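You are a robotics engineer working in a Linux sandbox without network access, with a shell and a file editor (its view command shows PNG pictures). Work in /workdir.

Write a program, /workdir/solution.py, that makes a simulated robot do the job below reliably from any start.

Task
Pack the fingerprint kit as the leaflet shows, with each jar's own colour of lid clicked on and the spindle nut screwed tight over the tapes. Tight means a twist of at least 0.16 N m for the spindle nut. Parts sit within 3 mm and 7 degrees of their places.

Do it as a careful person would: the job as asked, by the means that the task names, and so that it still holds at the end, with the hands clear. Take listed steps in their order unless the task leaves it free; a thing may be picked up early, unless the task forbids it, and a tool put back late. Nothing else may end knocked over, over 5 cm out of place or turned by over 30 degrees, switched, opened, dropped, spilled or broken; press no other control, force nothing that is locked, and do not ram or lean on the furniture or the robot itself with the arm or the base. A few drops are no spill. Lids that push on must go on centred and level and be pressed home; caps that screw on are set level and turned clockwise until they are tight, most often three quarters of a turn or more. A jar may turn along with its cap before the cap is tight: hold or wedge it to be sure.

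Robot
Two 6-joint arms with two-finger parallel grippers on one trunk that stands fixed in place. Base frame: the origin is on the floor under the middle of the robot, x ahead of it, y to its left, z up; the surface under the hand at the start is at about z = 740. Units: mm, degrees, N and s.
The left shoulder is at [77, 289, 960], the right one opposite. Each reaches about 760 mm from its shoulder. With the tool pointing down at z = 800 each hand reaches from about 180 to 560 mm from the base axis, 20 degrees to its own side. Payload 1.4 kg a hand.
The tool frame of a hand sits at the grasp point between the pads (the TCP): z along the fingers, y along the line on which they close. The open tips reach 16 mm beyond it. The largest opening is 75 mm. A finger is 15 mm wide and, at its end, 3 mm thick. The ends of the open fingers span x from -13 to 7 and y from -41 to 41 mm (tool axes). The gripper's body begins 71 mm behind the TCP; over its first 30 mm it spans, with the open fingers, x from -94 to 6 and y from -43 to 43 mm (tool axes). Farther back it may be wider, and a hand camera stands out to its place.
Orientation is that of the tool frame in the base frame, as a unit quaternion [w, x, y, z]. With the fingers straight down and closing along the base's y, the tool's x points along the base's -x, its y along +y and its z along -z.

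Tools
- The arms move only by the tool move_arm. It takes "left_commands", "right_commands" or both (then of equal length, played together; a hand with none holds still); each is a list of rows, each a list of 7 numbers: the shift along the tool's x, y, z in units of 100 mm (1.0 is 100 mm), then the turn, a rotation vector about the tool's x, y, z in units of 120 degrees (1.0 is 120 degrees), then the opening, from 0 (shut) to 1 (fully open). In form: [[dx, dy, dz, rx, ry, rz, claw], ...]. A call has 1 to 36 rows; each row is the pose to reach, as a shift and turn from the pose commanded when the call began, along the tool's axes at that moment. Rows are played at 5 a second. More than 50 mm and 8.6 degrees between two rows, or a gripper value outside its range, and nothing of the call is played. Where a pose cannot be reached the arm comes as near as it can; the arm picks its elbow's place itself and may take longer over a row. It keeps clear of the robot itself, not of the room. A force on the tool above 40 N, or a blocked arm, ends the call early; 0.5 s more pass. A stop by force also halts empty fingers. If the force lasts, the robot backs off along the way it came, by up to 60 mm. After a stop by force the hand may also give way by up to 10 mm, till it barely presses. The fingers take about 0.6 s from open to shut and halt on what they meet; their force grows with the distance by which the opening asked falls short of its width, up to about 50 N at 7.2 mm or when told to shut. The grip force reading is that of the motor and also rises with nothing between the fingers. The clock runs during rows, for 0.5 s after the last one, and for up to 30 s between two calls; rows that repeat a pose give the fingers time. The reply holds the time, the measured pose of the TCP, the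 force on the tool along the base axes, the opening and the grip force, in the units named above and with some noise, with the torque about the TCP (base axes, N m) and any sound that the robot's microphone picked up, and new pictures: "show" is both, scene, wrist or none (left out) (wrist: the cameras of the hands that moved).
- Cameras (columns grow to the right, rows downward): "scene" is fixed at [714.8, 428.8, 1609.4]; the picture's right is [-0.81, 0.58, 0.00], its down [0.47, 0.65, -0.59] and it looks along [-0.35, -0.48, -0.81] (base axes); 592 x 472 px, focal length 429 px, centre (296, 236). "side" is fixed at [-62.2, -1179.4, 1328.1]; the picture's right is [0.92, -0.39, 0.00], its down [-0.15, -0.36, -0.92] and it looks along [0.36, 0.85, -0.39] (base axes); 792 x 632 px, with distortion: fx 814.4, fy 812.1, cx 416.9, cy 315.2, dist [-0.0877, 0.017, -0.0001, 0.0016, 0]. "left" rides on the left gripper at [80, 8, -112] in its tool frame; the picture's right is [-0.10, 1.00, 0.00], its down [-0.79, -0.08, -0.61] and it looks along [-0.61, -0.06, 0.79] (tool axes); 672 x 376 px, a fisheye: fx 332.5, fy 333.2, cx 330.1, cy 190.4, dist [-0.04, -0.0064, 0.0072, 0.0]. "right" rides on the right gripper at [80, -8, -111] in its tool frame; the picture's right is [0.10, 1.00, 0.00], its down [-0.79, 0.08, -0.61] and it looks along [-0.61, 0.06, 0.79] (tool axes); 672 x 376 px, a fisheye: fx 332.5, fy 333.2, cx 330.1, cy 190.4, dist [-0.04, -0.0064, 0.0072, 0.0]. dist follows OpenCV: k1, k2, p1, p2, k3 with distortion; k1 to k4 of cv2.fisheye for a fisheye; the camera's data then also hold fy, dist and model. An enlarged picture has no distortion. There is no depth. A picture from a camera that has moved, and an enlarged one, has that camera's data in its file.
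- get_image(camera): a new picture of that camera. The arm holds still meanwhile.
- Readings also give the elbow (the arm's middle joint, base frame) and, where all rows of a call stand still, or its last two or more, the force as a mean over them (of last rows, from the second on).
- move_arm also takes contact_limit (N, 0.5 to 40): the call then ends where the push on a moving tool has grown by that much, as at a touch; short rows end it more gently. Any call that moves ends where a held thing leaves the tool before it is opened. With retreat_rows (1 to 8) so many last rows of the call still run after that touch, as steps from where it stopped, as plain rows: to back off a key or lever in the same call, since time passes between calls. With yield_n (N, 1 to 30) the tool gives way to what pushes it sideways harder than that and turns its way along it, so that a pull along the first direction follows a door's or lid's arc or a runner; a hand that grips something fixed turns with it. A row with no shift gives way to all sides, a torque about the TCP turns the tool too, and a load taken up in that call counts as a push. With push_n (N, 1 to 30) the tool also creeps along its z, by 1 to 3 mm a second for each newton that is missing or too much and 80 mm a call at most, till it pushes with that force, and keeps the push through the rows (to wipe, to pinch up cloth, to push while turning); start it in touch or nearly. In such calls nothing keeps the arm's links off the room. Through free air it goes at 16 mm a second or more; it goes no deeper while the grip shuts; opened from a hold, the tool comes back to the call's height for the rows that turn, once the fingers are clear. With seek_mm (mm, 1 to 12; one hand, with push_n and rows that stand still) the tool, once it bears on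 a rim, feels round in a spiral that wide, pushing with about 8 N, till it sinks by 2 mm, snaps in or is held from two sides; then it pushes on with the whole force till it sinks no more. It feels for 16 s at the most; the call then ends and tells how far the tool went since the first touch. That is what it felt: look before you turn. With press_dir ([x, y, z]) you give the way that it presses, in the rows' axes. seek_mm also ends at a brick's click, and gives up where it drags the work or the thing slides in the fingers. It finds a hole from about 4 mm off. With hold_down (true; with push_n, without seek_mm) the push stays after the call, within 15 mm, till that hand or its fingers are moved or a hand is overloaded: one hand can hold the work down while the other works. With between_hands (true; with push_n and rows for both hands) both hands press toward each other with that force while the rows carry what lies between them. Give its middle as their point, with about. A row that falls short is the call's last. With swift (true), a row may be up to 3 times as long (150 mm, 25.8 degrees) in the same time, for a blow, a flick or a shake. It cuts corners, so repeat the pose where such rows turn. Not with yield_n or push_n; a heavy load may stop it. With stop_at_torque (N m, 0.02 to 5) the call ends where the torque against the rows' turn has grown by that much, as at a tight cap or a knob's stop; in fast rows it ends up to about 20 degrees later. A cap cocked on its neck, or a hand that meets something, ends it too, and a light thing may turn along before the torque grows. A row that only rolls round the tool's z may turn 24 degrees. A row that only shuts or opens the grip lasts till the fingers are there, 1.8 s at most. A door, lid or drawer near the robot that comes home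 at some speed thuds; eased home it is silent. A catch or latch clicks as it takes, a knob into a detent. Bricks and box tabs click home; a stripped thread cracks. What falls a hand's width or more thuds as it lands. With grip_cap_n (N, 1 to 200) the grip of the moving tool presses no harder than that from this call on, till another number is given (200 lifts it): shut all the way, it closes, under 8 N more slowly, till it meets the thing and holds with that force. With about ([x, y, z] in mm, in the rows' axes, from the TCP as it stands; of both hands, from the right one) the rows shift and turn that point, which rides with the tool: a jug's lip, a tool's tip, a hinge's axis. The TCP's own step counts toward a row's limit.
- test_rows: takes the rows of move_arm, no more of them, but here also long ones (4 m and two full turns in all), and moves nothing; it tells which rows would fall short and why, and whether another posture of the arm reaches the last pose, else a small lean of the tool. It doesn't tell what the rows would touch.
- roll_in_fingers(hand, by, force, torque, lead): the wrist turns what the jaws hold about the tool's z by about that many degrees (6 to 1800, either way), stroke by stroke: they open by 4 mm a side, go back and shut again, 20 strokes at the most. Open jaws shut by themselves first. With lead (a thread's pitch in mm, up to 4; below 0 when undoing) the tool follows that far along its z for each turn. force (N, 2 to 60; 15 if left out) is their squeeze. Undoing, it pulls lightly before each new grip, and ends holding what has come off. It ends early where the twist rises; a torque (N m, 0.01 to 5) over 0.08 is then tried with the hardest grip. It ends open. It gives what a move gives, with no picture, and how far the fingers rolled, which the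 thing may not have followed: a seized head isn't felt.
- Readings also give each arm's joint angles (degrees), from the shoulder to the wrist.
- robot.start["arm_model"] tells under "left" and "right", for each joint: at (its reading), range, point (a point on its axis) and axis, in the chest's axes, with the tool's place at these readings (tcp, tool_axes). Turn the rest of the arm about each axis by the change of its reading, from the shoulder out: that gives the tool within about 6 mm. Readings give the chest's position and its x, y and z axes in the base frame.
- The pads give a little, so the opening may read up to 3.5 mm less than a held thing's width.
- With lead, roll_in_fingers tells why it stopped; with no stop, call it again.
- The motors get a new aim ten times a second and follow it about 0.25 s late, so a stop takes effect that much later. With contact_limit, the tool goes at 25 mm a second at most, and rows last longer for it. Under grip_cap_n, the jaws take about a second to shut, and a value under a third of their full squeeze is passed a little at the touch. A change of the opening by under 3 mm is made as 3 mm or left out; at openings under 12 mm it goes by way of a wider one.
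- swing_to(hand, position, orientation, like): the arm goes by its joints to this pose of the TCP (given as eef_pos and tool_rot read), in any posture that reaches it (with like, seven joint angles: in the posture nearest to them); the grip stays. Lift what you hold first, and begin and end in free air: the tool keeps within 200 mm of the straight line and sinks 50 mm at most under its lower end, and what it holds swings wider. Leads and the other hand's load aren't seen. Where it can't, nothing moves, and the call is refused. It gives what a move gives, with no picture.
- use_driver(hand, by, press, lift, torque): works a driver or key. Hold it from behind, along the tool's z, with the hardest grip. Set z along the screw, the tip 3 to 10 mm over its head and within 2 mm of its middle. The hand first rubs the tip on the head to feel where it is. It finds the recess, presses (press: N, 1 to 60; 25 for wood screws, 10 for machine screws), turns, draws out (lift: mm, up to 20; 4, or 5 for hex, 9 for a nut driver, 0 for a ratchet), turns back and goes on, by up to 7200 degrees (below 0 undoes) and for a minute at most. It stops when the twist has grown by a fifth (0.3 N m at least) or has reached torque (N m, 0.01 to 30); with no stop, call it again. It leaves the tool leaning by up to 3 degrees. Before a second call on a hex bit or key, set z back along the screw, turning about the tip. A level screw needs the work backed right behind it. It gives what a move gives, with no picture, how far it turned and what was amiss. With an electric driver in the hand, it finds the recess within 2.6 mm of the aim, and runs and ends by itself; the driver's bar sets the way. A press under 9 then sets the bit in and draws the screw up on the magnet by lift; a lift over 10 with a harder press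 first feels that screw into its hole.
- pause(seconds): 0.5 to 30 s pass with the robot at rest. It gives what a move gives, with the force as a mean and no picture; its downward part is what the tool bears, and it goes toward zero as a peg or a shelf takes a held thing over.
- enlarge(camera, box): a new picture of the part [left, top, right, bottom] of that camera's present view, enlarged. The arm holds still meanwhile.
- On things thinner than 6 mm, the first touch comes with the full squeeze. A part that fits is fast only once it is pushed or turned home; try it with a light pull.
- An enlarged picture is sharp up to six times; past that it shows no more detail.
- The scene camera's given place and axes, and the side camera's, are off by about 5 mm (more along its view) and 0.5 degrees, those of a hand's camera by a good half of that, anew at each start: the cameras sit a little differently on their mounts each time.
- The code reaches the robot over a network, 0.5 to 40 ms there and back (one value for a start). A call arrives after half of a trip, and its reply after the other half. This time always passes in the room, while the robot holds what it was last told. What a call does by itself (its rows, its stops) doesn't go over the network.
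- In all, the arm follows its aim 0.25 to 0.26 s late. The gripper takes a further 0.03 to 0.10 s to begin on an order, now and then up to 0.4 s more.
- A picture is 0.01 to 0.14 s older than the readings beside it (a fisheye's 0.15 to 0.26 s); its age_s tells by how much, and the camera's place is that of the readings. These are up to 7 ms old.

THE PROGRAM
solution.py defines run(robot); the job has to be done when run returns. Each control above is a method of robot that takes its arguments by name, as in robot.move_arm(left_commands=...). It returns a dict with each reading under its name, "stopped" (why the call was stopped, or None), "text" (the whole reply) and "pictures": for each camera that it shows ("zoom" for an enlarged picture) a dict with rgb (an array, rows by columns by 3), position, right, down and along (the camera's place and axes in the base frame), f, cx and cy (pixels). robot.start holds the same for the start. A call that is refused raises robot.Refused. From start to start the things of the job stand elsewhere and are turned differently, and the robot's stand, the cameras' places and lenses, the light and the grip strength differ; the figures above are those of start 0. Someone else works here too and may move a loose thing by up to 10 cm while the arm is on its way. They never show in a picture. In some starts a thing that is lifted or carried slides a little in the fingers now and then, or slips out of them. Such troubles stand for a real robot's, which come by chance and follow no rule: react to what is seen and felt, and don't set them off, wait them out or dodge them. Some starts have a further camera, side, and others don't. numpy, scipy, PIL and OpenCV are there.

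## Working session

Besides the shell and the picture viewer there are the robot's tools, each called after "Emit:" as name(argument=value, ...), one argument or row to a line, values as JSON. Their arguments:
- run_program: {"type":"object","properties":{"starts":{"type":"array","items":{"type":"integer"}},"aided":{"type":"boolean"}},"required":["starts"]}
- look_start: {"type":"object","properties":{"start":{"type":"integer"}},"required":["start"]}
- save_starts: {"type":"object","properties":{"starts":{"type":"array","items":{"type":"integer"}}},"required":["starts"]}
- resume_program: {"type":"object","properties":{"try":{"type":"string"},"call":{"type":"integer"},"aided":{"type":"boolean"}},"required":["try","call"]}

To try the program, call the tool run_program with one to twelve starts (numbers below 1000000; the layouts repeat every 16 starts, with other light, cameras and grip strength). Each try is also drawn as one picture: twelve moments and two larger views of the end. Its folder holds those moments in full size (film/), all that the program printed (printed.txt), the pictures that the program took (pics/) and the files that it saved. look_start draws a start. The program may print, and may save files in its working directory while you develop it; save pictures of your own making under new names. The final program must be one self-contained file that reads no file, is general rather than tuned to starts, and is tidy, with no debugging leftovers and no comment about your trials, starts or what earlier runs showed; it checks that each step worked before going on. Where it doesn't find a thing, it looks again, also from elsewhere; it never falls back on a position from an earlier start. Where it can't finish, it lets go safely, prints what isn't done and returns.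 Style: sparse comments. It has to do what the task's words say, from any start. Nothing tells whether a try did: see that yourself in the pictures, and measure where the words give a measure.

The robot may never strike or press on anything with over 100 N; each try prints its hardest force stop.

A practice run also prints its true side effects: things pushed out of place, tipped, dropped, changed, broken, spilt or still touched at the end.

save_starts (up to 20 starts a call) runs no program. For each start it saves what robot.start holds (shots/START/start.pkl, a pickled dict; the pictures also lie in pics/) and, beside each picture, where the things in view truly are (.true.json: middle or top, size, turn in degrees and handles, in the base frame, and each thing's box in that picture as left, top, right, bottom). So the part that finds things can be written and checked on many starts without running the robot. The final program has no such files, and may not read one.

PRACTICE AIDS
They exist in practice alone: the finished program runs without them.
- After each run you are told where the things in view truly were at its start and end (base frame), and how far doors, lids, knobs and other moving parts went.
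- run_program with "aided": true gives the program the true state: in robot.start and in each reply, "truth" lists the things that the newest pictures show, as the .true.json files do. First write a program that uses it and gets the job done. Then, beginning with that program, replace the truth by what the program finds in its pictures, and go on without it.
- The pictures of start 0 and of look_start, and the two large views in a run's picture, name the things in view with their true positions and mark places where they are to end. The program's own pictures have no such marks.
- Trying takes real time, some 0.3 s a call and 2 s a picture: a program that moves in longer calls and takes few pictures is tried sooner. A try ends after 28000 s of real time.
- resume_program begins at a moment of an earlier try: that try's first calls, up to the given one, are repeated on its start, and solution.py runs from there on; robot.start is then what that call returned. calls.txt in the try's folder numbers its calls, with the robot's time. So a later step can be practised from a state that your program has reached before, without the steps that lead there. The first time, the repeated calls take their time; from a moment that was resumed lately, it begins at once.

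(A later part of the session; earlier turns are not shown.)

```bash
cd /workdir && cat src/f_survey.py src/g_plan.py
```

```text
from e_world import *
#MAIN


# ---------------------------------------------------------------- the survey

LOOKOUTS = [((250, 330, 965), 0, 0), ((290, 130, 965), -20, 0), ((330, 30, 940), -45, 30), ((370, 90, 935), -110, -15),
            ((430, 170, 945), 60, 0), ((480, 320, 945), 0, 8), ((420, 450, 945), -75, 0), ((280, 480, 965), 10, 0)]
WHOLE = (WORK_LOW, WORK_HIGH)


def around(point, radius):
    return np.maximum(point[:2] - radius, WORK_LOW), np.minimum(point[:2] + radius, WORK_HIGH)


class Surveyor(World):
    surveys = 0

    def park(self, arm):
        if abs(arm.q - PARKED).max() > 5:
            arm.sync()
            arm.follow([PARKED], hold=1)

    def tour(self, arm):
        arm.sync()
        for position, heading, pitch in LOOKOUTS:
            q = arm.solve(tool_pose(np.multiply(position, [1, arm.side, 1]), heading * arm.side + (0, 20, -20)[self.surveys % 3], pitch))
            if np.isfinite(q).all():
                arm.follow([np.clip(q, JOINT_LOW, JOINT_HIGH)], hold=2, opening=OPEN)
                yield self.snap(arm)
        self.park(arm)

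    def fixed_shots(self):
        shots = [(camera, self.snap(camera)) for camera in self.cameras]
        shots += [(camera, self.zoom(camera, np.array([450, 280 * side, 760]), 700)) for camera in self.cameras for side in (1, -1)]
        return [(camera, picture) for camera, picture in shots if picture]

    def find_caddy(self, shots):
        views = [self.view(*shot) for shot in shots]
        guesses = self.caddy.patch.search(views, pose(DECK * Z), range(0, 180, 12), *WHOLE, Solids([]))
        best, sigma = (0, None), [14, 14, 0.2, 0.01, 0.01, 5]
        before = self.caddy.pose if self.caddy.known else None
        for T in [T @ spin(Z, flip) for _, T in guesses for flip in (0, 180)]:
            for source, picture in shots:
                self.caddy.put(T, sigma)
                fit, relative = self.fit(source, picture, self.caddy, self.robot_solids(source))
                if fit.good and fit.count * fit.share ** 2 > best[0]:
                    best = fit.count * fit.share ** 2, T, source, picture
        self.caddy.base = None
        if best[0] > 120:
            self.caddy.put(best[1], sigma)
            self.observe(*best[2:], [self.caddy])
        elif before is not None:
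            self.caddy.put(before, [3, 3, 0.2, 0.01, 0.01, 1])
        log('caddy', best[0], self.caddy.known and self.caddy.pose[:3, 3], before is not None and before[:3, 3])  #DBG
        return best[0] > 120

    def check_caddy(self, shots):
        doubts = {self.caddy: [(self.caddy.block, 0, [6, 6, 0, 0, 0, 3])]}
        fits = (self.observe(*shot, [self.caddy], doubts)[self.caddy] for shot in shots)
        return self.caddy.known and any(fit.good and fit.share > 0.75 for fit in fits) or self.find_caddy(shots)

    def survey(self):
        """Looks the table over with all cameras, which also calibrates them, and finds what isn't known yet."""
        for arm in self.arms:
            self.park(arm)
        shots = self.fixed_shots()
        found = self.check_caddy(shots)
        for arm in self.arms:
            found = found or any(self.check_caddy([(arm, picture)]) for picture in self.tour(arm))
            self.park(arm)
        if not found:
            raise Failure('the caddy is not to be seen')
        views = []
        for source, picture in shots:
            self.observe(source, picture, [self.caddy])
            views.append(self.view(source, picture))
        for arm in self.arms:
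            for picture in self.tour(arm):
                self.check_mount(arm, picture)
                self.observe(arm, picture, self.things(self.leaflet))
                views.append(self.view(arm, picture))
        self.surveys += 1
        self.find_all(views, shots)
        for source, picture in shots:
            self.observe(source, picture, self.things())

    def taken(self):
        groups = [(thing.pose, thing.shape.solids) for thing in self.things(*self.racks)]
        if self.leaflet.known:
            groups.append((self.leaflet.pose, Shape().solid((150, 101, 100), (165, 225, 200)).solids))
        return Solids(groups)

    def find_all(self, views, shots):
        if not self.leaflet.known:
            rest = pose((TABLE + 3) * Z) @ spin(Y, 30)
            score, T = self.leaflet.patch.search(views, rest, range(-30, 31, 10), (500, -400), (900, 250), self.taken())[0]
            log('leaflet', score, T[:3, 3], yaw_of(T))  #DBG
            self.leaflet.put(T, [6, 6, 1, 0.3, 1, 5])
            for source, picture in shots:
                self.observe(source, picture, [self.leaflet])
            log('leaflet', self.leaflet.pose[:3, 3], yaw_of(self.leaflet.pose))  #DBG
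        for view in views:
            view.cover(Solids([(self.leaflet.pose, LEAFLET.solids[:1] + [0, 0, 0, 3, 8, 5, 0])]))
        spots = grid(range(220, 700, 30), range(-450, 451, 30), [TABLE])
        names, weights = np.moveaxis([view.colours(spots[:, None] + 45 * circle(8)) for view in views], 1, 0)
        self.tabletop = spots[((weights * (names <= GLARE)).sum(0) > 0.5 * weights.sum(0)).all(1)]
        loose = [part for part in self.parts.values() if not part.done]
        gone = [part for part in loose if not part.known or part.patch.match(views, part.pose[None])[0] < 0.15]
        log('gone', [part.name for part in gone])  #DBG
        for part in loose:
            doubles = not part.kind.foot and any(part.patch.colour == other.patch.colour for other in gone)
            if part.known and (part in gone or doubles):
                part.lose()
        self.find(views, {part: around(part.last, 140) for part in loose if not part.known and part.last is not None}, 0.3)
        self.find(views, {part: WHOLE for part in loose if not part.known and part.kind not in (WANDS, CARDS)})
        for rack, kinds in zip(self.racks, ((BRUSHES, WANDS), (CARDS, INKS))):
            self.find_row(views, rack, [part for part in loose if part.kind in kinds], gone)

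    def find_row(self, views, rack, members, gone):
        """Seeks the faint members of a rack beside the plain ones; the row shows how the rack and its cards are turned."""
        feet = [part.pose[:3, 3] for part in members if part.known]
        self.find(views, {part: around(np.mean(feet, 0), 130) if feet else WHOLE for part in members if not part.known})
        row = [part for part in members if part.known and part.origin is None]
        if len(row) == 3 and any(part in gone for part in row):
            feet = np.array([part.pose[:2, 3] for part in row])
            along = np.linalg.svd(feet - feet.mean(0))[2][0]
            rack.put(pose([*feet.mean(0), TABLE]) @ spin(Z, np.degrees(np.arctan2(*along[::-1]))), [3, 3, 0.1, 0.05, 0.05, 3])
        for part in row:
            if part in gone and rack.known:
                part.stand(pose(part.pose[:3, 3], rack.pose[:3, :3]), 3)

    def find(self, views, regions, least=0.22):
        """Seeks each part in its region. Things of one colour match each other's places too, so these are shared out jointly."""
        parts, taken, matches = list(regions), self.taken(), []
        for i, part in enumerate(parts):
            yaws = [0] if part.is_round else range(0, 180, 20)
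            for score, T in part.patch.search(views, pose((TABLE + part.kind.foot) * Z), yaws, *regions[part], taken):
                score -= 0.1 * sum(norm(T[:2, 3] - spot[:2]) < 15 for spot in part.denied)
                if score > least and all(norm(T[:2, 3] - other.pose[:2, 3]) > 30 for other in self.parts.values() if other.known):
                    matches.append((score, i, T))
        spots, table, poses = [], np.zeros((len(parts), len(matches))), {}
        for score, i, T in sorted(matches, key=lambda match: -match[0]):
            j = next((j for j, spot in enumerate(spots) if norm(T[:2, 3] - spot) < 30), len(spots))
            spots += [T[:2, 3]] * (j == len(spots))
            table[i, j], poses[i, j] = max((table[i, j], poses.get((i, j))), (score ** 2, T), key=lambda entry: entry[0])
        for i, j in zip(*linear_sum_assignment(table, maximize=True)):
            if table[i, j]:
                parts[i].stand(poses[i, j], 3)
                log('found', parts[i].name, table[i, j] ** 0.5, poses[i, j][:2, 3], yaw_of(poses[i, j]), 'next', np.sort(np.delete(table[i], j))[-2:] ** 0.5)  #DBG
from f_survey import *
#MAIN


# ---------------------------------------------------------------- planning

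PITCHES = np.r_[-30:30:5, 30:61:1.25]
SPARE = 12
Plan = namedtuple('Plan', 'cost arm grip grasp site')


def grasps(grip):
    """Tool poses in a part's frame, by pitch and heading."""
    headings = np.arange(0, 360, 12.0) if grip.heading is None else grip.heading + np.array([0.0, 180])
    turns = tool_pose(np.zeros(3), headings, PITCHES[:, None]) @ pose(-PAD)
    tips = moved(turns, np.insert(FINGER[:2], 1, 0, axis=1))
    return raised(turns, grip.tips - (tips[..., 2] - tips[..., 3]).min(-1))


def hover_height(part, grip):
    return part.shape.spheres[:, 2].max() - grip.tips + 30


def heading_of(T):
    return np.degrees(np.arctan2(-T[0, 1], T[1, 1]))


def arc(side, start, end):
    """Tool poses that swing about the shoulder and keep what is held upright."""
    ends, leans = [], []
    for T in (start, end):
        x, y, _ = T[:3, 3] - shoulder(side)
        swing = np.degrees(np.arctan2(y, x))
        ends.append([swing, np.hypot(x, y), T[2, 3], swing + wrap(heading_of(T) - swing)])
        leans.append(spin(Z, -heading_of(T)) @ pose(turn=T[:3, :3]))
    share = np.linspace(0, 1, 16)
    swing, radius, height, heading = np.linspace(*ends, len(share)).T
    position = shoulder(side) * [1, 1, 0] + np.c_[radius * np.cos(np.radians(swing)), radius * np.sin(np.radians(swing)), height]
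    return pose(position) @ spin(Z, heading) @ leans[0] @ from_twist(np.outer(share, to_twist(inverse(leans[0]) @ leans[1])))


class Planner(Surveyor):
    venture = None  # the arm that travelled last, and its goal

    def obstacles(self, arm, *left_out):
        other = next(other for other in self.arms if other is not arm)
        hand = moved(forward(other.side, PARKED), hand_spheres(other.side, OPEN))
        low, high = hand[:, :3].min(0) - 20, hand[:, :3].max(0) + 20
        groups = [(pose(), FURNITURE.solids), (pose(), Shape().solid((low + high) / 2, (high - low) / 2).solids)]
        return groups + [(thing.pose, thing.shape.solids) for thing in self.things(*left_out)]

    def gaps(self, arm, poses, spheres, obstacles):
        """How far the spheres that ride on the tool, and those of the limbs, are from the obstacles."""
        spheres = np.concatenate([moved(poses, spheres), limb_spheres(arm.side, backward(arm.side, poses))], -2)
        return obstacles.distance(spheres[..., :3], 80) - spheres[..., 3], norm(spheres[..., :3] - poses[..., None, :3, 3], axis=-1)

    def rate(self, arm, poses, opening, lift, groups, margin=0):
        """The cost of lowering the hand to each of these poses; infinite where it can't be done."""
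        flat = poses.reshape(-1, 4, 4)
        q, above, cost = arm.solve(flat), arm.solve(raised(flat, lift)), np.full(len(flat), np.inf)
        usable = (arm.leeway(q) > margin + 0.5) & (arm.leeway(above) > margin)
        heights = np.r_[np.linspace(0, lift, 4), lift + 25, lift + 50]
        q, elbow, stack = q[usable], np.minimum(q, above)[usable, 2], raised(flat[usable][:, None], heights)
        if usable.any():
            gaps, far = self.gaps(arm, stack, hand_spheres(arm.side, opening), Solids(groups))
            room = (gaps / (1.5 + 0.04 * far)).min(1)
            strain = (np.maximum(60 - elbow, 0) / 14) ** 2 + (np.maximum(11 - slack(q), 0) / 3) ** 2 + ((q[:, 4] - 90) / 25) ** 2
            strain += (q[:, 5] / 120) ** 2 + (lean_of(flat[usable] @ DOWN) / 30) ** 2
            for T in arm.snags:
                strain += 8 * np.exp(-((to_twist(inverse(T) @ flat[usable]) / np.repeat([120, 25], 3)) ** 2).sum(1))
            cost[usable] = np.where(room.min(1) > -0.15, strain + 3 * np.maximum(2.5 - room.min(1), 0) ** 2 + np.maximum(2.5 - room, 0).mean(1) * 10, np.inf)
        return cost.reshape(poses.shape[:-2])

    def rate_grasps(self, part, T, lift):
        """For each arm and grip, the costs of taking or leaving the part at this pose, by pitch and heading."""
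        costs = {}
        for arm in self.arms:
            for grip in part.kind.grips:
                palm = moved(grasps(grip), HAND)
                fits = (Solids([(pose(), part.shape.solids)]).distance(palm[..., :3]) - palm[..., 3]).min(-1) > 3
                height = max(lift, hover_height(part, grip))
                cost = self.rate(arm, T @ grasps(grip), grip.width + SPARE, height, self.obstacles(arm, part), margin=2.5)
                costs[arm, grip] = np.where(fits, cost + 4 * part.kind.grips.index(grip), np.inf)
        return costs

    def plan(self, part):
        """The best way to take a part to its seat, or else to a free site from which it can be taken there."""
        def join(first, second, extra=0, site=None):
            totals = {key: first[key] + second[key].min(1, keepdims=True) + extra for key in first}
            arm, grip = key = min(totals, key=lambda key: totals[key].min())
            return Plan(totals[key].min(), arm, grip, grasps(grip).reshape(-1, 4, 4)[totals[key].argmin()], site)

        source = self.rate_grasps(part, part.pose, 0)
        seat = self.rate_grasps(part, self.caddy.pose @ part.seat, part.kind.entry + 25)
        best = join(source, seat)
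        log('direct', best.cost)  #DBG
        if best.cost > 20 and part.kind not in (BRUSHES, WANDS):
            for site in self.free_sites(part):
                relay = self.rate_grasps(part, site, 0)
                best = min(best, join(source, relay, join(relay, seat).cost + 8, site), key=lambda plan: plan.cost)
        if not np.isfinite(best.cost):
            raise Failure('no grip reaches it')
        log('plan', part.name, best.cost, best.arm.name, best.grip, 'pitch', np.degrees(np.arcsin(-best.grasp[2, 0])), 'heading', heading_of(part.pose @ best.grasp), 'site', None if best.site is None else best.site[:2, 3], 'q', best.arm.solve(part.pose @ best.grasp))  #DBG
        return best

    def plan_strokes(self, nut):
        """The grasp from which the hand turns the nut farthest with ease, and that angle."""
        options = []
        for (arm, grip), costs in self.rate_grasps(nut, nut.pose, 0).items():
            for count in range(1, 17):
                costs = np.maximum(costs, np.roll(costs, 1, axis=1))
                grasp = grasps(grip).reshape(-1, 4, 4)[costs.argmin()]
                options.append((Plan(costs.min() + 200 / count, arm, grip, grasp, None), 12.0 * count))
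        plan, sweep = min(options, key=lambda option: option[0].cost)
        log('strokes', plan.cost, plan.arm.name, 'pitch', np.degrees(np.arcsin(-plan.grasp[2, 0])), 'heading', heading_of(nut.pose @ plan.grasp), sweep)  #DBG
        if not np.isfinite(plan.cost):
            raise Failure('no grip can turn it')
        return plan, sweep

    def free_sites(self, part):
        solids = Solids([(pose(), FURNITURE.solids[1:])] + [(thing.pose, thing.shape.solids) for thing in self.things(part)])
        room = solids.distance(self.tabletop + 20 * Z, 100)
        reach = np.max([norm(self.tabletop[:, :2] - shoulder(side)[:2], axis=1) for side in (1, -1)], 0)
        merit, sites = np.where(room > 50, room - np.maximum(reach, 450) / 3, -np.inf), []
        while len(sites) < 8 and np.isfinite(merit).any():
            sites.append(self.tabletop[merit.argmax()])
            merit[norm(self.tabletop - sites[-1], axis=1) < 70] = -np.inf
        return pose(np.reshape(sites, (-1, 3)))

    def travel(self, arm, goal, opening=None):
        """Takes the tool up, across and down to a pose, clear of everything."""
        arm.sync()
        start, load, self.venture = arm.pose, arm.load, (arm, goal)
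        spheres = hand_spheres(arm.side, max(arm.width, opening or 0))
        if load:
            spheres = np.vstack([spheres, moved(load.local(self.belief.mean), load.shape.spheres)])
        obstacles, best = Solids(self.obstacles(arm, load)), (-np.inf, None)
        lowest, tilts = min(start[2, 3], goal[2, 3]), [0] if load and load.kind is JARS else [0, 20]
        for tilt, height, radius in grid(tilts, np.arange(lowest, 1120, 25), (800, 540, 440, 360, 280)):
            tops = []
            for T in (start, goal):
                out = (T[:3, 3] - shoulder(arm.side)) * [1, 1, 0]
                tops.append(pose(max(height - T[2, 3], 0) * Z - unit(out) * max(norm(out) - radius, 0)) @ T @ spin(-Y, tilt))
            legs = [arc(arm.side, a, b) for a, b in zip([start, *tops], [*tops, goal])]
            paths = [arm.solve(leg[1:]) for leg in legs]
            if arm.leeway(np.vstack(paths)).min() > min(0, arm.leeway(arm.q)) - 1:
                gaps = self.gaps(arm, np.array(legs), spheres, obstacles)[0]
                wanted = np.minimum(20, np.array([gaps[0, 0], np.full(gaps.shape[-1], 99), gaps[2, -1]])[:, None] - 2)
                least = np.minimum(wanted, 0.3 * wanted) - 1
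                room = ((gaps - least) / (wanted - least)).min()
                if room > best[0]:
                    best = room, [path for path, leg in zip(paths, legs) if norm(leg[0] - leg[-1]) > 0.01]
                if room >= 1:
                    break
        log('  travel', arm.name, goal[:3, 3], 'via', tilt, height, radius, 'room', best[0])  #DBG
        if best[0] < 0.4: self.dump(arm.name, goal, opening)  #DBG
        if best[0] < 0:
            raise Failure('the way there is blocked')
        if arm.follow(*best[1], opening=opening, hold=2, speed=0.8 if load else 1):
            raise Failure('the arm was stopped on its way')

    def park(self, arm):
        if self.leaflet.known and arm.pose[2, 3] < 925:
            self.travel(arm, arm.locate(self.belief.mean, PARKED))
        super().park(arm)
```

```bash
cd /workdir && cat src/a_geom.py src/b_shapes.py
```

```text
"""Packs the fingerprint kit. Units are mm, degrees, N and s; poses are 4x4 matrices."""
from collections import namedtuple
from contextlib import suppress

import cv2
import numpy as np
from numpy.linalg import norm
from scipy.optimize import linear_sum_assignment
from scipy.spatial.transform import Rotation

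TABLE, DECK = 740.0, 774.0
SIDES = {'left': 1, 'right': -1}
X, Y, Z = np.eye(3)


class Failure(Exception):
    pass
import time, pickle, os  #DBG
np.set_printoptions(suppress=True, precision=2, linewidth=220)  #DBG
def log(*a):  #DBG
    with open('log.txt', 'a') as f: print(*['%.2f' % v if isinstance(v, (float, np.floating)) else v for v in a], file=f)  #DBG


# ---------------------------------------------------------------- geometry

def unit(v):
    return v / np.maximum(norm(v, axis=-1, keepdims=True), 1e-9)


def rotation(vector):
    v = np.radians(vector)
    angle = norm(v, axis=-1)[..., None, None]
    k = np.cross(np.eye(3), v[..., None, :])
    return np.eye(3) + np.sinc(angle / np.pi) * k + 0.5 * np.sinc(angle / (2 * np.pi)) ** 2 * (k @ k)


def pose(position=(0, 0, 0), turn=np.eye(3)):
    position = np.asarray(position, float)
    T = np.zeros(np.broadcast_shapes(position.shape[:-1], turn.shape[:-2]) + (4, 4))
    T[..., :3, :3], T[..., :3, 3], T[..., 3, 3] = turn, position, 1
    return T


def spin(axis, angle):
    return pose(turn=rotation(np.multiply.outer(angle, axis)))


def inverse(T):
    back = np.swapaxes(T[..., :3, :3], -1, -2)
    return pose(-(back @ T[..., :3, 3:])[..., 0], back)


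def from_twist(d):
    return pose(d[..., :3], rotation(d[..., 3:]))


def to_twist(T):
    turn = Rotation.from_matrix(T[..., :3, :3].reshape(-1, 3, 3)).as_rotvec(degrees=True)
    return np.concatenate([T[..., :3, 3], turn.reshape(T.shape[:-2] + (3,))], -1)


def apply(T, points):
    return points @ np.swapaxes(T[..., :3, :3], -1, -2) + T[..., None, :3, 3]


def moved(T, spheres):
    points = apply(T, spheres[:, :3])
    return np.concatenate([points, np.broadcast_to(spheres[:, 3:], points.shape[:-1] + (1,))], -1)


def locus(T, point):
    return T[:3, :3] @ point + T[:3, 3]


def raised(T, height):
    return pose(np.multiply.outer(height, Z)) @ T


def yaw_of(T):
    return np.degrees(np.arctan2(T[..., 1, 0], T[..., 0, 0]))


def lean_of(T):
    return np.degrees(np.arccos(np.clip(T[..., 2, 2], -1, 1)))


def wrap(angle, period=360):
    return (angle + period / 2) % period - period / 2


def circle(count):
    angle = (np.arange(count) + 0.5) * 2 * np.pi / count
    return np.stack([np.cos(angle), np.sin(angle), 0 * angle], -1)


def between(a, b, count):
    return np.add(a, np.multiply.outer((np.arange(count) + 0.5) / count, np.subtract(b, a)))


def easing(count):
    pace = np.cumsum(np.minimum(1, 0.4 * np.minimum(np.arange(count) + 1, count - np.arange(count))))
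    return pace / pace[-1]


def grid(*axes):
    return np.stack(np.meshgrid(*axes, indexing='ij'), -1).reshape(-1, len(axes)).astype(float)


# ---------------------------------------------------------------- kinematics

DOWN = pose(turn=np.diag([-1.0, 1.0, -1.0]))
JOINT_POINTS = np.array([(0, 0, 0), (20, 0, 0), (20, 0, 264), (265, 0, 324), (265, 0, 250), (265, 0, 250)], float)
JOINT_ZERO = np.array([0, 0, 90, 90, 90, 0], float)
JOINT_LOW = np.array([-110, -60, 17, -87, 15, -117], float)
JOINT_HIGH = np.array([110, 110, 165, 87, 165, 117], float)


def tool_pose(position, heading, pitch):
    """Fingers down, leaning towards the heading by the pitch, and closing along a level line."""
    return pose(position) @ spin(Z, heading) @ spin(-Y, pitch) @ DOWN


def shoulder(side):
    return np.array([60.0, 300.0 * side, 960.0])


def joint_axes(side):
    return np.array([-side * Z, Y, Y, Y, side * X, side * Z])


def links(side, q):
    """The frames of the six links, each at its joint, and that of the tool."""
    turns = rotation((q - JOINT_ZERO)[..., None] * joint_axes(side))
    frames, T = [], pose(shoulder(side))
    for i, offset in enumerate(np.diff(JOINT_POINTS, axis=0, prepend=0)):
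        T = T @ pose(offset, turns[..., i, :, :])
        frames.append(T)
    return frames + [T @ pose([-44, 0, -166.3]) @ DOWN]


def forward(side, q):
    return links(side, q)[-1]


def jacobian(side, q):
    """Columns: the tool's shift and turn, in base axes, for one radian of each joint."""
    *frames, tool = links(side, q)
    axes = np.array([T[:3, :3] @ axis for T, axis in zip(frames, joint_axes(side))])
    return np.vstack([np.cross(axes, tool[:3, 3] - np.array(frames)[:, :3, 3]).T, axes.T])


def backward(side, T):
    """Joint angles for tool poses; NaN where the arm is too short."""
    wrist = T[..., :3, 3] - 166.3 * T[..., :3, 2] - 44 * T[..., :3, 0] - shoulder(side)
    swing = np.arctan2(wrist[..., 1], wrist[..., 0])
    R = spin(-Z, np.degrees(swing)) @ T @ DOWN
    tip = np.arctan2(R[..., 0, 2], R[..., 2, 2])
    out = np.hypot(wrist[..., 0], wrist[..., 1]) - 20 + 74 * np.sin(tip)
    up = wrist[..., 2] + 74 * np.cos(tip)
    upper, lower = 264, np.hypot(245, 60)
    cosine = (out ** 2 + up ** 2 - upper ** 2 - lower ** 2) / (2 * upper * lower)
    bend = np.arccos(np.where(abs(cosine) <= 1, cosine, np.nan))
    q2 = np.arctan2(out, up) - np.arctan2(lower * np.sin(bend), upper + lower * np.cos(bend))
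    q3 = bend + np.arctan2(60, 245)
    q5 = np.pi / 2 - side * np.arcsin(np.clip(R[..., 1, 2], -1, 1))
    q6 = side * np.arctan2(R[..., 1, 0], R[..., 1, 1])
    return np.degrees(np.stack([-side * swing, q2, q3, tip - q2 - q3 + np.pi, q5, q6], -1))


def slack(q):
    """Degrees to the nearest joint limit; negative where the pose is out of reach."""
    return np.nan_to_num(np.minimum(q - JOINT_LOW, JOINT_HIGH - q).min(-1), nan=-99)


# ---------------------------------------------------------------- pictures

class Picture:
    def __init__(self, data):
        self.rgb = data['rgb']
        self.size = np.array(self.rgb.shape[1::-1])
        u, _, vt = np.linalg.svd(np.array([data['right'], data['down'], data['along']], float).T)
        self.nominal = pose(data['position'], u @ vt)
        self.focal = np.array([data['f'], data.get('fy', data['f'])], float)
        self.centre = np.array([data['cx'], data['cy']]) - 0.5
        self.fisheye = data.get('model') == 'fisheye'
        self.dist = np.resize(np.r_[data.get('dist', []), np.zeros(5)], 5)
        self.linear = cv2.GaussianBlur((self.rgb.astype(np.float32) / 100) ** 1.8, (0, 0), 0.7)

    def project(self, points):
        xy, depth, k = points[..., :2], points[..., 2:], self.dist
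        if self.fisheye:
            angle = np.arctan2(norm(xy, axis=-1, keepdims=True), depth)
            m = unit(xy) * angle * np.polyval([k[3], k[2], k[1], k[0], 1], angle ** 2)
        else:
            m = np.clip(xy / np.maximum(depth, 1e-3), -3, 3)
            r2 = np.minimum((m ** 2).sum(-1, keepdims=True), 1.5)
            skew = 2 * m * (m @ k[[3, 2]])[..., None] + r2 * k[[3, 2]]
            m = m * np.polyval([k[4], k[1], k[0], 1], r2) + skew
        return m * self.focal + self.centre

    def holds(self, pixels, margin=3):
        return ((pixels > margin) & (pixels < self.size - 1 - margin)).all(-1)


def sample(image, pixels):
    flat = pixels.reshape(-1, 2).astype(np.float32)
    rows = np.resize(flat, (len(flat) // 1024 + 1, 1024, 2))
    values = cv2.remap(image, rows, None, cv2.INTER_LINEAR, borderMode=cv2.BORDER_REPLICATE)
    return values.reshape((-1,) + image.shape[2:])[:len(flat)].reshape(pixels.shape[:-1] + image.shape[2:])
from a_geom import *
#MAIN


# ---------------------------------------------------------------- shapes

class Shape:
    """Edges for fitting to pictures, and upright boxes and cylinders for occlusion and collision."""

    def __init__(self):
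        self.edges = np.zeros((0, 3, 3))  # point, tangent, direction towards the darker side (or zero)
        self.rods = np.zeros((0, 11))     # point on the axis, axis, free side (or zero), radius, taper
        self.solids = np.zeros((0, 7))    # centre, half sizes, round or not
        self.cores = np.zeros((0, 7))

    def line(self, a, b, spacing=4, dark=(0, 0, 0)):
        points = between(a, b, int(norm(np.subtract(b, a)) / spacing) + 1)
        rows = np.stack(np.broadcast_arrays(points, unit(np.subtract(b, a, dtype=float)), dark), 1)
        self.edges = np.vstack([self.edges, rows])
        return self

    def ring(self, radius, z, at=(0, 0), dark=False):
        out = circle(int(12 + 1.4 * radius))
        rows = np.stack([radius * out + [*at, z], np.cross(Z, out), -out * dark], 1)
        self.edges = np.vstack([self.edges, rows])
        return self

    def rod(self, a, b, r0, r1, free=(0, 0, 0)):
        length = norm(np.subtract(b, a))
        ends = [[*end, *np.subtract(b, a) / length, *free, radius, (r1 - r0) / length] for end, radius in ((a, r0), (b, r1))]
        self.rods = np.vstack([self.rods, between(*ends, int(length / 3) + 1)])
        return self

    def solid(self, centre, half, is_round=False, core=None):
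        self.solids = np.vstack([self.solids, [*centre, *half, is_round]])
        if core is not None:
            self.cores = np.vstack([self.cores, [*centre, *np.subtract(core, 0.3), is_round]])
        return self

    def lathe(self, profile, rings, at=(0, 0)):
        for (r0, z0), (r1, z1) in zip(profile, profile[1:]):
            if z1 - z0 > 3:
                self.rod((*at, z0), (*at, z1), r0, r1)
            if z1 > z0:
                wide, slim, half = max(r0, r1), min(r0, r1), (z1 - z0) / 2
                self.solid((*at, z0 + half), (wide, wide, half), True, (slim, slim, half + 0.25))
        for radius, z in rings:
            self.ring(radius, z, at)
        return self

    def box(self, low, high, bevel=0.0, spacing=4):
        low, high = np.add(low, bevel), np.subtract(high, bevel)
        corners = grid(*zip(low, high))
        for i, j in grid(range(8), range(8)).astype(int):
            if i < j and (corners[i] != corners[j]).sum() == 1:
                step = 2 * unit(corners[j] - corners[i])
                if bevel:
                    free = unit(np.sign((corners[i] + corners[j] - low - high).round(3)))
                    self.rod(corners[i] + step, corners[j] - step, bevel, bevel, free)
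                else:
                    self.line(corners[i] + step, corners[j] - step, spacing)
        half = (high - low) / 2
        return self.solid(low + half, half + bevel, core=half + 0.7 * bevel)

    @property
    def spheres(self):
        return np.vstack([np.pad(self.edges[::3, 0], ((0, 0), (0, 1))), self.rods[::3, [0, 1, 2, 9]]])

    def outline(self, eye):
        centre, axis, free, radius, taper = np.hsplit(self.rods, [3, 6, 9, 10])
        along = ((eye - centre) * axis).sum(1, keepdims=True)
        across = eye - centre - along * axis
        cosine = (radius + taper * along) / np.maximum(norm(across, axis=1, keepdims=True), 1e-6)
        rows = [self.edges]
        for sign in (1, -1):
            out = cosine * unit(across) + sign * np.sqrt(np.maximum(1 - cosine ** 2, 0)) * np.cross(axis, unit(across))
            exists = (abs(cosine[:, 0]) < 1) & (((out - 0.7 * free) * free).sum(1) >= 0)
            rows.append(np.stack([centre + radius * out, axis + taper * out, 0 * out], 1)[exists])
        rows = np.vstack(rows)
        return rows[~Solids([(pose(), self.cores)]).hide(eye, rows[:, 0])]


class Solids:
    def __init__(self, groups):
        groups = [(T, rows) for T, rows in groups if len(rows)]
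        self.frames = np.vstack([np.zeros((0, 4, 4))] + [T @ pose(rows[:, :3]) for T, rows in groups])
        rows = np.vstack([np.zeros((0, 7))] + [rows for _, rows in groups])
        self.half, self.is_round = rows[:, 3:6], rows[:, 6] > 0

    def hide(self, eye, points, margin=0.0):
        """Which points lie behind or inside a solid."""
        frames = inverse(self.frames)
        start = apply(frames, np.atleast_2d(eye))
        way = apply(frames, points) - start + 1e-9
        half = (self.half + [margin, margin, 0])[:, None]
        t0, t1 = (-half - start) / way, (half - start) / way
        near, far = np.minimum(t0, t1).max(-1), np.maximum(t0, t1).min(-1)
        a, b = (way[..., :2] ** 2).sum(-1), (way * start)[..., :2].sum(-1)
        root = np.sqrt(np.maximum(b * b - a * ((start[..., :2] ** 2).sum(-1) - half[..., 0] ** 2), 0))
        near = np.where(self.is_round[:, None], np.maximum(near, (-b - root) / a), near)
        far = np.where(self.is_round[:, None], np.minimum(far, (-b + root) / a), far)
        return ((near < far) & (near < 1) & (far > 0)).any(0)

    def distance(self, points, limit=60.0):
        flat = points.reshape(-1, 3)
        best = np.full(len(flat), float(limit))
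        for T, half, is_round in zip(self.frames, self.half, self.is_round):
            near = np.flatnonzero((abs(flat - T[:3, 3]) < abs(T[:3, :3]) @ half + limit).all(1))
            local = abs((flat[near] - T[:3, 3]) @ T[:3, :3])
            if is_round:
                local[:, 0], local[:, 1] = np.hypot(local[:, 0], local[:, 1]), -1e3
            gap = local - half
            best[near] = np.minimum(best[near], norm(np.maximum(gap, 0), axis=1) + np.minimum(gap.max(1), 0))
        return best.reshape(points.shape[:-1])


def caddy_shape():
    shape = Shape().box((-170, -80, TABLE - DECK), (170, 80, 0), spacing=7)
    shape.edges = shape.edges[shape.edges[:, 0, 2] > TABLE - DECK + 1]
    for x, radius in ((-140, 6.75), (-98, 6.75), (-56, 6.75), (-5, 12.75), (53, 19.75)):
        shape.ring(radius, 0, (x, 42), dark=True)
    shape.ring(27, 0, (-125, -40), dark=True).ring(27, 0, (-60, -40)).ring(27, 0, (5, -40))
    shape.ring(22.8, 0, (-60, -40), dark=True)
    for x, sign in grid((66, 104, 142), (1, -1)):
        shape.line((x + sign * 8.75, -67, 0), (x + sign * 8.75, -13, 0), dark=-sign * X)
        shape.line((x - 7, sign * 28.75 - 40, 0), (x + 7, sign * 28.75 - 40, 0), dark=-sign * Y)
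    return shape.lathe([(12, 0), (12, 47), (9, 50), (3, 50), (3, 61.3), (2.3, 62)], [(12, 47), (9, 50), (2.3, 62)], (125, 40))


def finger_shape(opening):
    outer = [(6.5, 2.5, 13.3), (6.9, 3.6, 5.9), (6.7, 5.2, -3.2), (7.1, 6.8, -13), (7.7, 8.9, -19.5), (7.8, 12.5, -28.4),
             (8.2, 19.7, -46.4)]
    inner = [(-1.8, 0, 15.8), (-4.7, -0.2, 14.8), (-12.3, -0.2, 7), (-17.7, -0.1, 0.9), (-27, 0.4, -9.6), (-41.3, 1.4, -25.7)]
    slices = [(-8, 3, 11, 16), (-15, 4, 4, 11), (-24, 5.5, -6, 4), (-37, 9, -20, -6), (-55, 16, -38, -20), (-94, 23, -71, -38)]
    shape = Shape().solid((-42, 0, -86), (52, 45, 15))
    for sign in (1, -1):
        for line in (outer, inner) if opening > 30 else (outer,):
            points = np.add(line, opening / 2 * Y) * [1, sign, 1]
                shape.line(a, b, 2.5)
        for back, thick, low, high in slices:
            centre = ((back + 7.5) / 2, sign * (opening + thick) / 2, (low + high) / 2)
            shape.solid(centre, ((7.5 - back) / 2, thick / 2, (high - low) / 2))
    return shape


CADDY = caddy_shape()
JAR = Shape().lathe([(21, 0), (21, 36), (18, 36), (18, 45), (17, 46)], [(21, 1.5), (21, 23), (21, 35.7), (18, 45), (15.9, 46)])
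LID = Shape().lathe([(22.4, 0), (22.4, 13), (21, 15)], [(22.4, 0), (21, 15)])
CARD = Shape().box((-8, -28, 0), (8, 28, 66), bevel=1.3)
INK = Shape().box((-8, -27.6, 0), (8, 27.6, 66), bevel=1.3)
TAPE = Shape().lathe([(27, 0), (27, 24)], [(27, 0), (27, 24), (14.7, 24), (12.9, 24)])
NUT = Shape().lathe([(18, 0), (18, 16), (16, 18)], [(18, 0), (16, 18)])
TORCH = Shape().lathe([(11.9, 0), (11.9, 62), (14.4, 68), (14.4, 86)], [(11.9, 1), (14.4, 86), (12, 86)])
LOUPE = Shape().lathe([(19, 0), (19, 26), (16, 29), (16, 44)], [(19, 1.4), (19, 26), (16, 44), (12.9, 44)])
BRUSH = Shape().lathe([(6, 0), (6, 82), (6.5, 82), (6.5, 98), (7, 98), (9.5, 113), (12, 128), (12, 128.2), (8, 134)],
                      [(6, 1), (6.5, 82), (7, 98), (12, 128), (8, 134)])
WAND = Shape().lathe([(6, 0), (6, 82), (7.9, 82), (7.9, 101), (7, 102)], [(6, 1), (7.9, 82), (7, 102)])
BRUSH_RACK = Shape().box((-80, -25, 0), (80, 25, 26))
CARD_RACK = Shape().box((-75, -40, 0), (75, 40, 20))
LEAFLET = Shape().box((0, -109, 0), (2, 311, 300), spacing=12).box((-0.2, -73, 11), (0, 73, 80), spacing=7)
LEAFLET.solid((60, 101, 150), (58, 200, 150))
FURNITURE = Shape().solid((500, 0, TABLE - 50), (600, 1500, 50)).solid((40, 0, 830), (120, 430, 30))
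FURNITURE.solid((0, 0, 1200), (45, 45, 400), True).solid((60, 300, 920), (50, 50, 70), True).solid((60, -300, 920), (50, 50, 70), True)
```

```bash
cd /workdir && cat src/c1_track.py src/c2_detect.py
```

```text
from b_shapes import *
#MAIN


# ---------------------------------------------------------------- fitting shapes to pictures

STEP = 1e-3
NUDGES = from_twist(np.vstack([np.zeros(6), STEP * np.eye(6)]))


def image_edges(picture, T, rows):
    """Pixels of the edge points and their normals, which point to the darker side where that is known."""
    points = rows[:, 0]
    pixels, ahead, aside = picture.project(apply(T, np.stack([points, points + 0.1 * rows[:, 1], points + 0.1 * rows[:, 2]])))
    normals = unit(ahead - pixels)[:, ::-1] * [-1, 1]
    return pixels, np.where(((aside - pixels) * normals).sum(1, keepdims=True) < 0, -normals, normals)


def pixel_rates(picture, T, points):
    pixels = picture.project(apply(T @ NUDGES, points))
    return np.moveaxis(pixels[1:] - pixels[0], 0, -1) / STEP


def contrast(before, after, darkens):
    step = before - after
    size = np.where(darkens, np.maximum(step.mean(-1), 0), norm(step, axis=-1) / 1.7)
    return size, ((before + after).mean(-1) / 2 + 0.03) ** -0.6


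def find_edges(picture, pixels, normals, darkens, reach):
    """Offsets along the normals to the likeliest edges, and how strong those are."""
    offsets = np.arange(-np.ceil(reach) - 1.5, np.ceil(reach) + 1.6, 0.5)
    line = pixels[:, None] + normals[:, None] * offsets[:, None]
    aside = 1.5 * (normals[:, None, ::-1] * [-1, 1])
    values = sample(picture.linear, np.stack([line - aside, line, line + aside])).mean(0)
    size, gain = contrast(values[:, :-4], values[:, 4:], darkens[:, None])
    offsets = offsets[3:-3]
    peak = (size[:, 1:-1] >= size[:, 2:]) & (size[:, 1:-1] > size[:, :-2])
    strength = np.where(peak, (size * gain)[:, 1:-1], 0)
    j = (np.sqrt(strength) * np.exp(-(offsets / reach) ** 2)).argmax(1)
    i = np.arange(len(j))
    a, b, c = size[i, j], size[i, j + 1], size[i, j + 2]
    return offsets[j] + np.clip(0.25 * (a - c) / np.minimum(a - 2 * b + c, -1e-9), -0.5, 0.5), strength[i, j]


def best_shift(picture, pixels, normals, darkens, spread):
    """The shift in the picture, within the given covariance, that lays most edge points on edges."""
    reach = np.minimum(3.5 * np.sqrt(np.diag(spread)), 200) + 1
    step = max(1.0, np.sqrt(reach.prod()) / 14)
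    shift, score = np.zeros(2), 0
    image = picture.linear if step < 2.5 else cv2.GaussianBlur(picture.linear, (0, 0), step / 2.5)
    for step, reach, image in ((step, reach, image), (max(1.0, step / 3), np.full(2, step), picture.linear)):
        shifts = shift + grid(*[step * np.arange(-n, n + 1) for n in (reach / step).astype(int)])
        spots = pixels + shifts[:, None]
        size, gain = contrast(*sample(image, np.stack([spots - step * normals, spots + step * normals])), darkens)
        scores = (np.minimum(size * gain, 0.35) / 0.35 * picture.holds(spots)).mean(1)
        scores -= 0.006 * (shifts @ np.linalg.inv(spread + np.eye(2)) * shifts).sum(1)
        shift, score = shifts[scores.argmax()], scores.max()
    return shift, score


class Fit:
    """The pose of a shape in a picture, starting from a guess with a known covariance in the shape's frame."""

    FAINT = 0.05

    def __init__(self, picture, shape, guess, spread, others):
        self.picture, self.shape, self.guess, self.others = picture, shape, guess, others
        self.spread = spread + 1e-8 * np.eye(6)
        self.pose, self.hits, self.count, self.share, self.surprise = guess, (), 0, 0.0, 0.0
        rows = self.visible(guess)
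        self.size = len(rows)
        if len(rows) >= 12:
            self.refine(self.search(rows[::len(rows) // 120 + 1]))

    def visible(self, T):
        rows = self.shape.outline(inverse(T)[:3, 3])
        points = apply(T, rows[:, 0])
        keep = self.picture.holds(self.picture.project(points)) & (points[:, 2] > 20)
        return rows[keep][~self.others.hide(np.zeros(3), points[keep], 1.5)]

    def search(self, rows):
        rates = pixel_rates(self.picture, self.guess, rows[:, 0])
        mean_rate = rates.mean(0)
        shift_spread = mean_rate @ self.spread @ mean_rate.T
        gain = self.spread @ mean_rate.T @ np.linalg.inv(shift_spread + 0.01 * np.eye(2))
        rest = self.spread - gain @ mean_rate @ self.spread
        warp = np.sqrt(np.einsum('nai,ij,naj', rates, rest, rates) / len(rows))
        draws = np.random.default_rng(0).multivariate_normal(np.zeros(6), rest, int(min(40, warp ** 2 / 2)) + 1, check_valid='ignore')
        draws[0] = 0
        found = []
        for draw in draws:
            edges = image_edges(self.picture, self.guess @ from_twist(draw), rows)
            shift, score = best_shift(self.picture, *edges, rows[:, 2].any(1), shift_spread)
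            found.append((score, draw, edges[0] + shift))
        _, state, target = max(found, key=lambda item: item[0])
        for _ in range(2):
            state = state + gain @ (target - image_edges(self.picture, self.guess @ from_twist(state), rows)[0]).mean(0)
        self.reach = np.clip(2 + 1.5 * warp, 3, 12)
        return state

    def refine(self, state):
        prior = np.linalg.inv(self.spread)
        for reach in np.geomspace(self.reach, 2, 3 + int(self.reach / 3)):
            T = self.guess @ from_twist(state)
            rows = self.visible(T)
            if len(rows) < 12:
                return
            pixels, normals = image_edges(self.picture, T, rows)
            offsets, strength = find_edges(self.picture, pixels, normals, rows[:, 2].any(1), reach)
            rates = np.einsum('na,nai->ni', normals, pixel_rates(self.picture, T, rows[:, 0]))
            noise = np.hypot(0.25, 0.1 * norm(rates[:, :3], axis=1))
            trust = np.clip(strength / self.FAINT - 0.7, 0, 1) * min(1, 40 / len(rows)) / noise ** 2
            step = np.zeros(6)
            for scale in (reach / 2, reach / 3, reach / 4, reach / 4):
                weights = trust / (1 + ((offsets - rates @ step) / np.maximum(scale, 1.3 * noise)) ** 2) ** 1.5
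                self.information = rates.T @ (weights[:, None] * rates)
                step = np.linalg.solve(self.information + prior, rates.T @ (weights * offsets) - prior @ state)
            state = to_twist(from_twist(state) @ from_twist(step))
        misses = offsets - rates @ step
        self.pose, self.pull = self.guess @ from_twist(state), rates.T @ (weights * misses)
        self.rows, self.hits = rows, (abs(misses) < 2.5 * noise) & (strength > self.FAINT)
        self.count, self.share = self.hits.sum(), self.hits.mean()
        self.surprise = np.sqrt(state @ prior @ state)

    @property
    def score(self):
        return len(self.hits) * (self.share - 0.4)


class Belief:
    """One Gaussian over the errors of the arms and cameras and the poses of all things."""

    def __init__(self):
        self.mean, self.cov = np.zeros(0), np.zeros((0, 0))

    def add(self, sigma):
        block = slice(len(self.mean), len(self.mean) + len(sigma))
        self.mean, self.cov = np.pad(self.mean, (0, len(sigma))), np.pad(self.cov, (0, len(sigma)))
        self.fade(block, 0, sigma)
        return block

    def fade(self, block, keep, sigma):
        keep = np.broadcast_to(keep, len(sigma))
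        self.mean[block] *= keep
        self.cov[block] *= keep[:, None]
        self.cov[:, block] *= keep
        self.cov[block, block] += np.diag((1 - keep ** 2) * np.square(sigma))

    def loosen(self, block, sigma):
        self.cov[block, block] += np.diag(np.square(sigma))

    def linearise(self, function, origin=None):
        poses = function(self.mean + np.vstack([0 * self.mean, STEP * np.eye(len(self.mean))]))
        twists = to_twist(inverse(poses[0] if origin is None else origin) @ poses)
        return poses[0], twists[0], (twists[1:] - twists[0]).T / STEP

    def predict(self, function):
        T, _, rates = self.linearise(function)
        return T, rates @ self.cov @ rates.T

    def update(self, function, seen, information, pull=np.zeros(6)):
        start = self.mean
        for _ in range(5):
            _, miss, rates = self.linearise(function, seen)
            gain = self.cov @ rates.T @ np.linalg.inv(np.eye(6) + information @ rates @ self.cov @ rates.T)
            before, self.mean = self.mean, start + gain @ (pull - information @ (miss + rates @ (start - self.mean)))
            if abs(rates @ (self.mean - before)).max() < 0.5:
                break
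        self.cov = self.cov - gain @ information @ rates @ self.cov
        self.cov = (self.cov + self.cov.T) / 2
from c1_track import *
#MAIN


# ---------------------------------------------------------------- finding things by colour

WOOD, GLARE, GREEN, BLACK, WHITE, RED, ORANGE, BLUE, PURPLE, YELLOW, BRASS, HIDDEN = range(12)
COLOURS = np.array([  # warmth, magenta and brightness against the table's, then their spreads
    (0.02, -0.02, -0.05, 0.11, 0.05, 0.45), (-0.16, 0.01, 0.45, 0.07, 0.04, 0.3), (-0.35, -0.115, 0.3, 0.08, 0.035, 0.35),
    (-0.36, 0.02, -0.7, 0.1, 0.06, 0.5), (-0.34, -0.01, 0.7, 0.08, 0.035, 0.35), (0.5, 0.7, -0.4, 0.25, 0.2, 0.55),
    (0.56, 0.08, -0.45, 0.17, 0.09, 0.45), (-0.85, 0.04, -0.15, 0.15, 0.07, 0.4), (-0.4, 0.8, -0.9, 0.2, 0.28, 0.4),
    (0.04, -0.22, 0.6, 0.09, 0.05, 0.22), (0.35, -0.33, -0.15, 0.25, 0.1, 0.5)], np.float32)
OPPONENTS = np.array([(0.707, 0, -0.707), (0.707, -1.414, 0.707), (0.333, 0.333, 0.333)], np.float32).T
WORK_LOW, WORK_HIGH = np.array([178, -620]), np.array([800, 600])


class View:
    """A picture taken from a known place, as a map of colour names."""

    def __init__(self, picture, place, robot_solids):
        self.picture, self.eye, self.to_camera = picture, place[:3, 3], inverse(place)
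        shades = np.log(cv2.GaussianBlur(picture.rgb.astype(np.float32), (0, 0), 0.8) + 6) @ OPPONENTS
        shades -= self.table_shade(shades)
        cost = [(((shades - mean) / spread) ** 2).sum(-1) + 2 * np.log(spread.prod()) for mean, spread in COLOURS.reshape(-1, 2, 3)]
        self.names = np.pad(np.argmin(cost, 0).astype(np.uint8)[1:-1, 1:-1], 1, constant_values=HIDDEN)
        self.cover(robot_solids)

    def cover(self, solids):
        for T, half in zip(solids.frames, solids.half):
            cuts = np.linspace(-1, 1, int(half[1] / 50) + 2)
            for span in zip(cuts, cuts[1:]):
                corners = apply(self.to_camera @ T, grid((-1, 0, 1), span, (-1, 0, 1)) * (half + 4))
                if corners[:, 2].max() > 20:
                    hull = cv2.convexHull(self.picture.project(corners[corners[:, 2] > 0]).round().astype(np.int32))
                    cv2.fillConvexPoly(self.names, hull, HIDDEN)

    def table_shade(self, shades):
        pixels = self.picture.project(apply(self.to_camera, grid(range(200, 800, 6), range(-500, 550, 6), [TABLE])))
        found = sample(shades, np.vstack([pixels[self.picture.holds(pixels)], self.picture.centre]))
        shade = np.array([0.4, -0.02, 0])
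        for _ in range(4):
            weights = np.exp(-(((found - shade)[:, :2] / [0.1, 0.06]) ** 2).sum(1)) + 1e-9
            shade = weights @ found / weights.sum()
        return shade.astype(np.float32)

    def colours(self, points):
        local = apply(self.to_camera, points)
        u, v = np.moveaxis(np.clip(self.picture.project(local).round(), 0, self.picture.size - 1).astype(int), -1, 0)
        names = np.where(local[..., 2] > 20, self.names[v, u], HIDDEN)
        return names, (names != HIDDEN) * np.minimum(1, self.picture.focal[0] / norm(local, axis=-1)) ** 2


class Patch:
    """The part of a thing that has one colour, as an upright box or cylinder."""

    def __init__(self, colour, half, bottom, top, is_round=True):
        self.colour, self.centre, self.half = colour, (bottom + top) / 2 * Z, np.array([*half, (top - bottom) / 2])
        self.body = Solids([(pose(), Shape().solid(self.centre, self.half, is_round).solids)])
        self.step = np.clip(np.median(self.half) / 3, 4, 16)
        lattice = np.outer(np.arange(100), 1.22074 ** -np.arange(1, 4)) % 1
        self.points = self.centre + (2 * lattice - 1) * (self.half + 2.5 * self.step)

    def match(self, views, poses):
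        """How much more of the patch's outline has its colour than of what lies around it."""
        points, sums = apply(poses, self.points), np.zeros((2, 2, len(poses)))
        for view in views:
            names, weights = view.colours(points)
            if weights.any():
                eyes = np.repeat(apply(inverse(poses), view.eye[None]), len(self.points), 1)
                inside = self.body.hide(eyes.reshape(-1, 3), (3 * self.points - 2 * eyes).reshape(-1, 3)).reshape(names.shape)
                weights = weights * np.array([inside, ~inside])
                sums += [(weights * (names == self.colour)).sum(-1), weights.sum(-1)]
        return sums[0, 0] / (sums[1, 0] + 6) - (sums[0, 1] + 6) / (sums[1, 1] + 12)

    def spots(self, views, height, low, high, taken):
        xs, ys = np.arange(low[0], high[0], self.step), np.arange(low[1], high[1], self.step)
        spots, total, weight = grid(xs, ys, [height]), 0, 0.1
        for names, weights in (view.colours(spots) for view in views):
            total, weight = total + weights * (names == self.colour), weight + weights
        share = (total / weight).reshape(len(xs), len(ys))
        peaks = cv2.blur(share, (3, 3)) - cv2.blur(share, (int(4 * self.half.max() / self.step) | 1,) * 2)
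        order = np.argsort(-np.where(taken.distance(spots, 5) > 3, peaks.ravel(), -1))
        return spots[order[:250]]

    def search(self, views, rest, yaws, low, high, taken):
        """The likeliest poses, each the resting pose turned and shifted on the level, with their scores."""
        centre = apply(rest, self.centre[None])[0]
        spots = self.spots(views, centre[2], low, high, taken)[::1 + len(yaws) // 4]
        place = lambda rows: pose(rows[:, :3]) @ spin(Z, rows[:, 3]) @ pose(-centre) @ rest
        rows = np.array([(*spot, yaw) for spot in spots for yaw in yaws])
        scores, found = self.match(views, place(rows)), []
        while len(rows) and len(found) < 4:
            best = rows[scores.argmax()]
            apart = norm(rows[:, :2] - best[:2], axis=1) > 6 * self.step
            rows, scores = rows[apart], scores[apart]
            moves = grid(*[(-self.step, 0, self.step)] * 2, [0], (-6, 0, 6) if len(yaws) > 1 else [0])
            for scale in (1, 1, 0.5, 0.25):
                near = self.match(views, place(best + scale * moves))
                best = best + scale * moves[near.argmax()]
            found.append((near.max() * (best[0] > WORK_LOW[0]), place(best[None])[0]))
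        return sorted(found, key=lambda item: -item[0])
```

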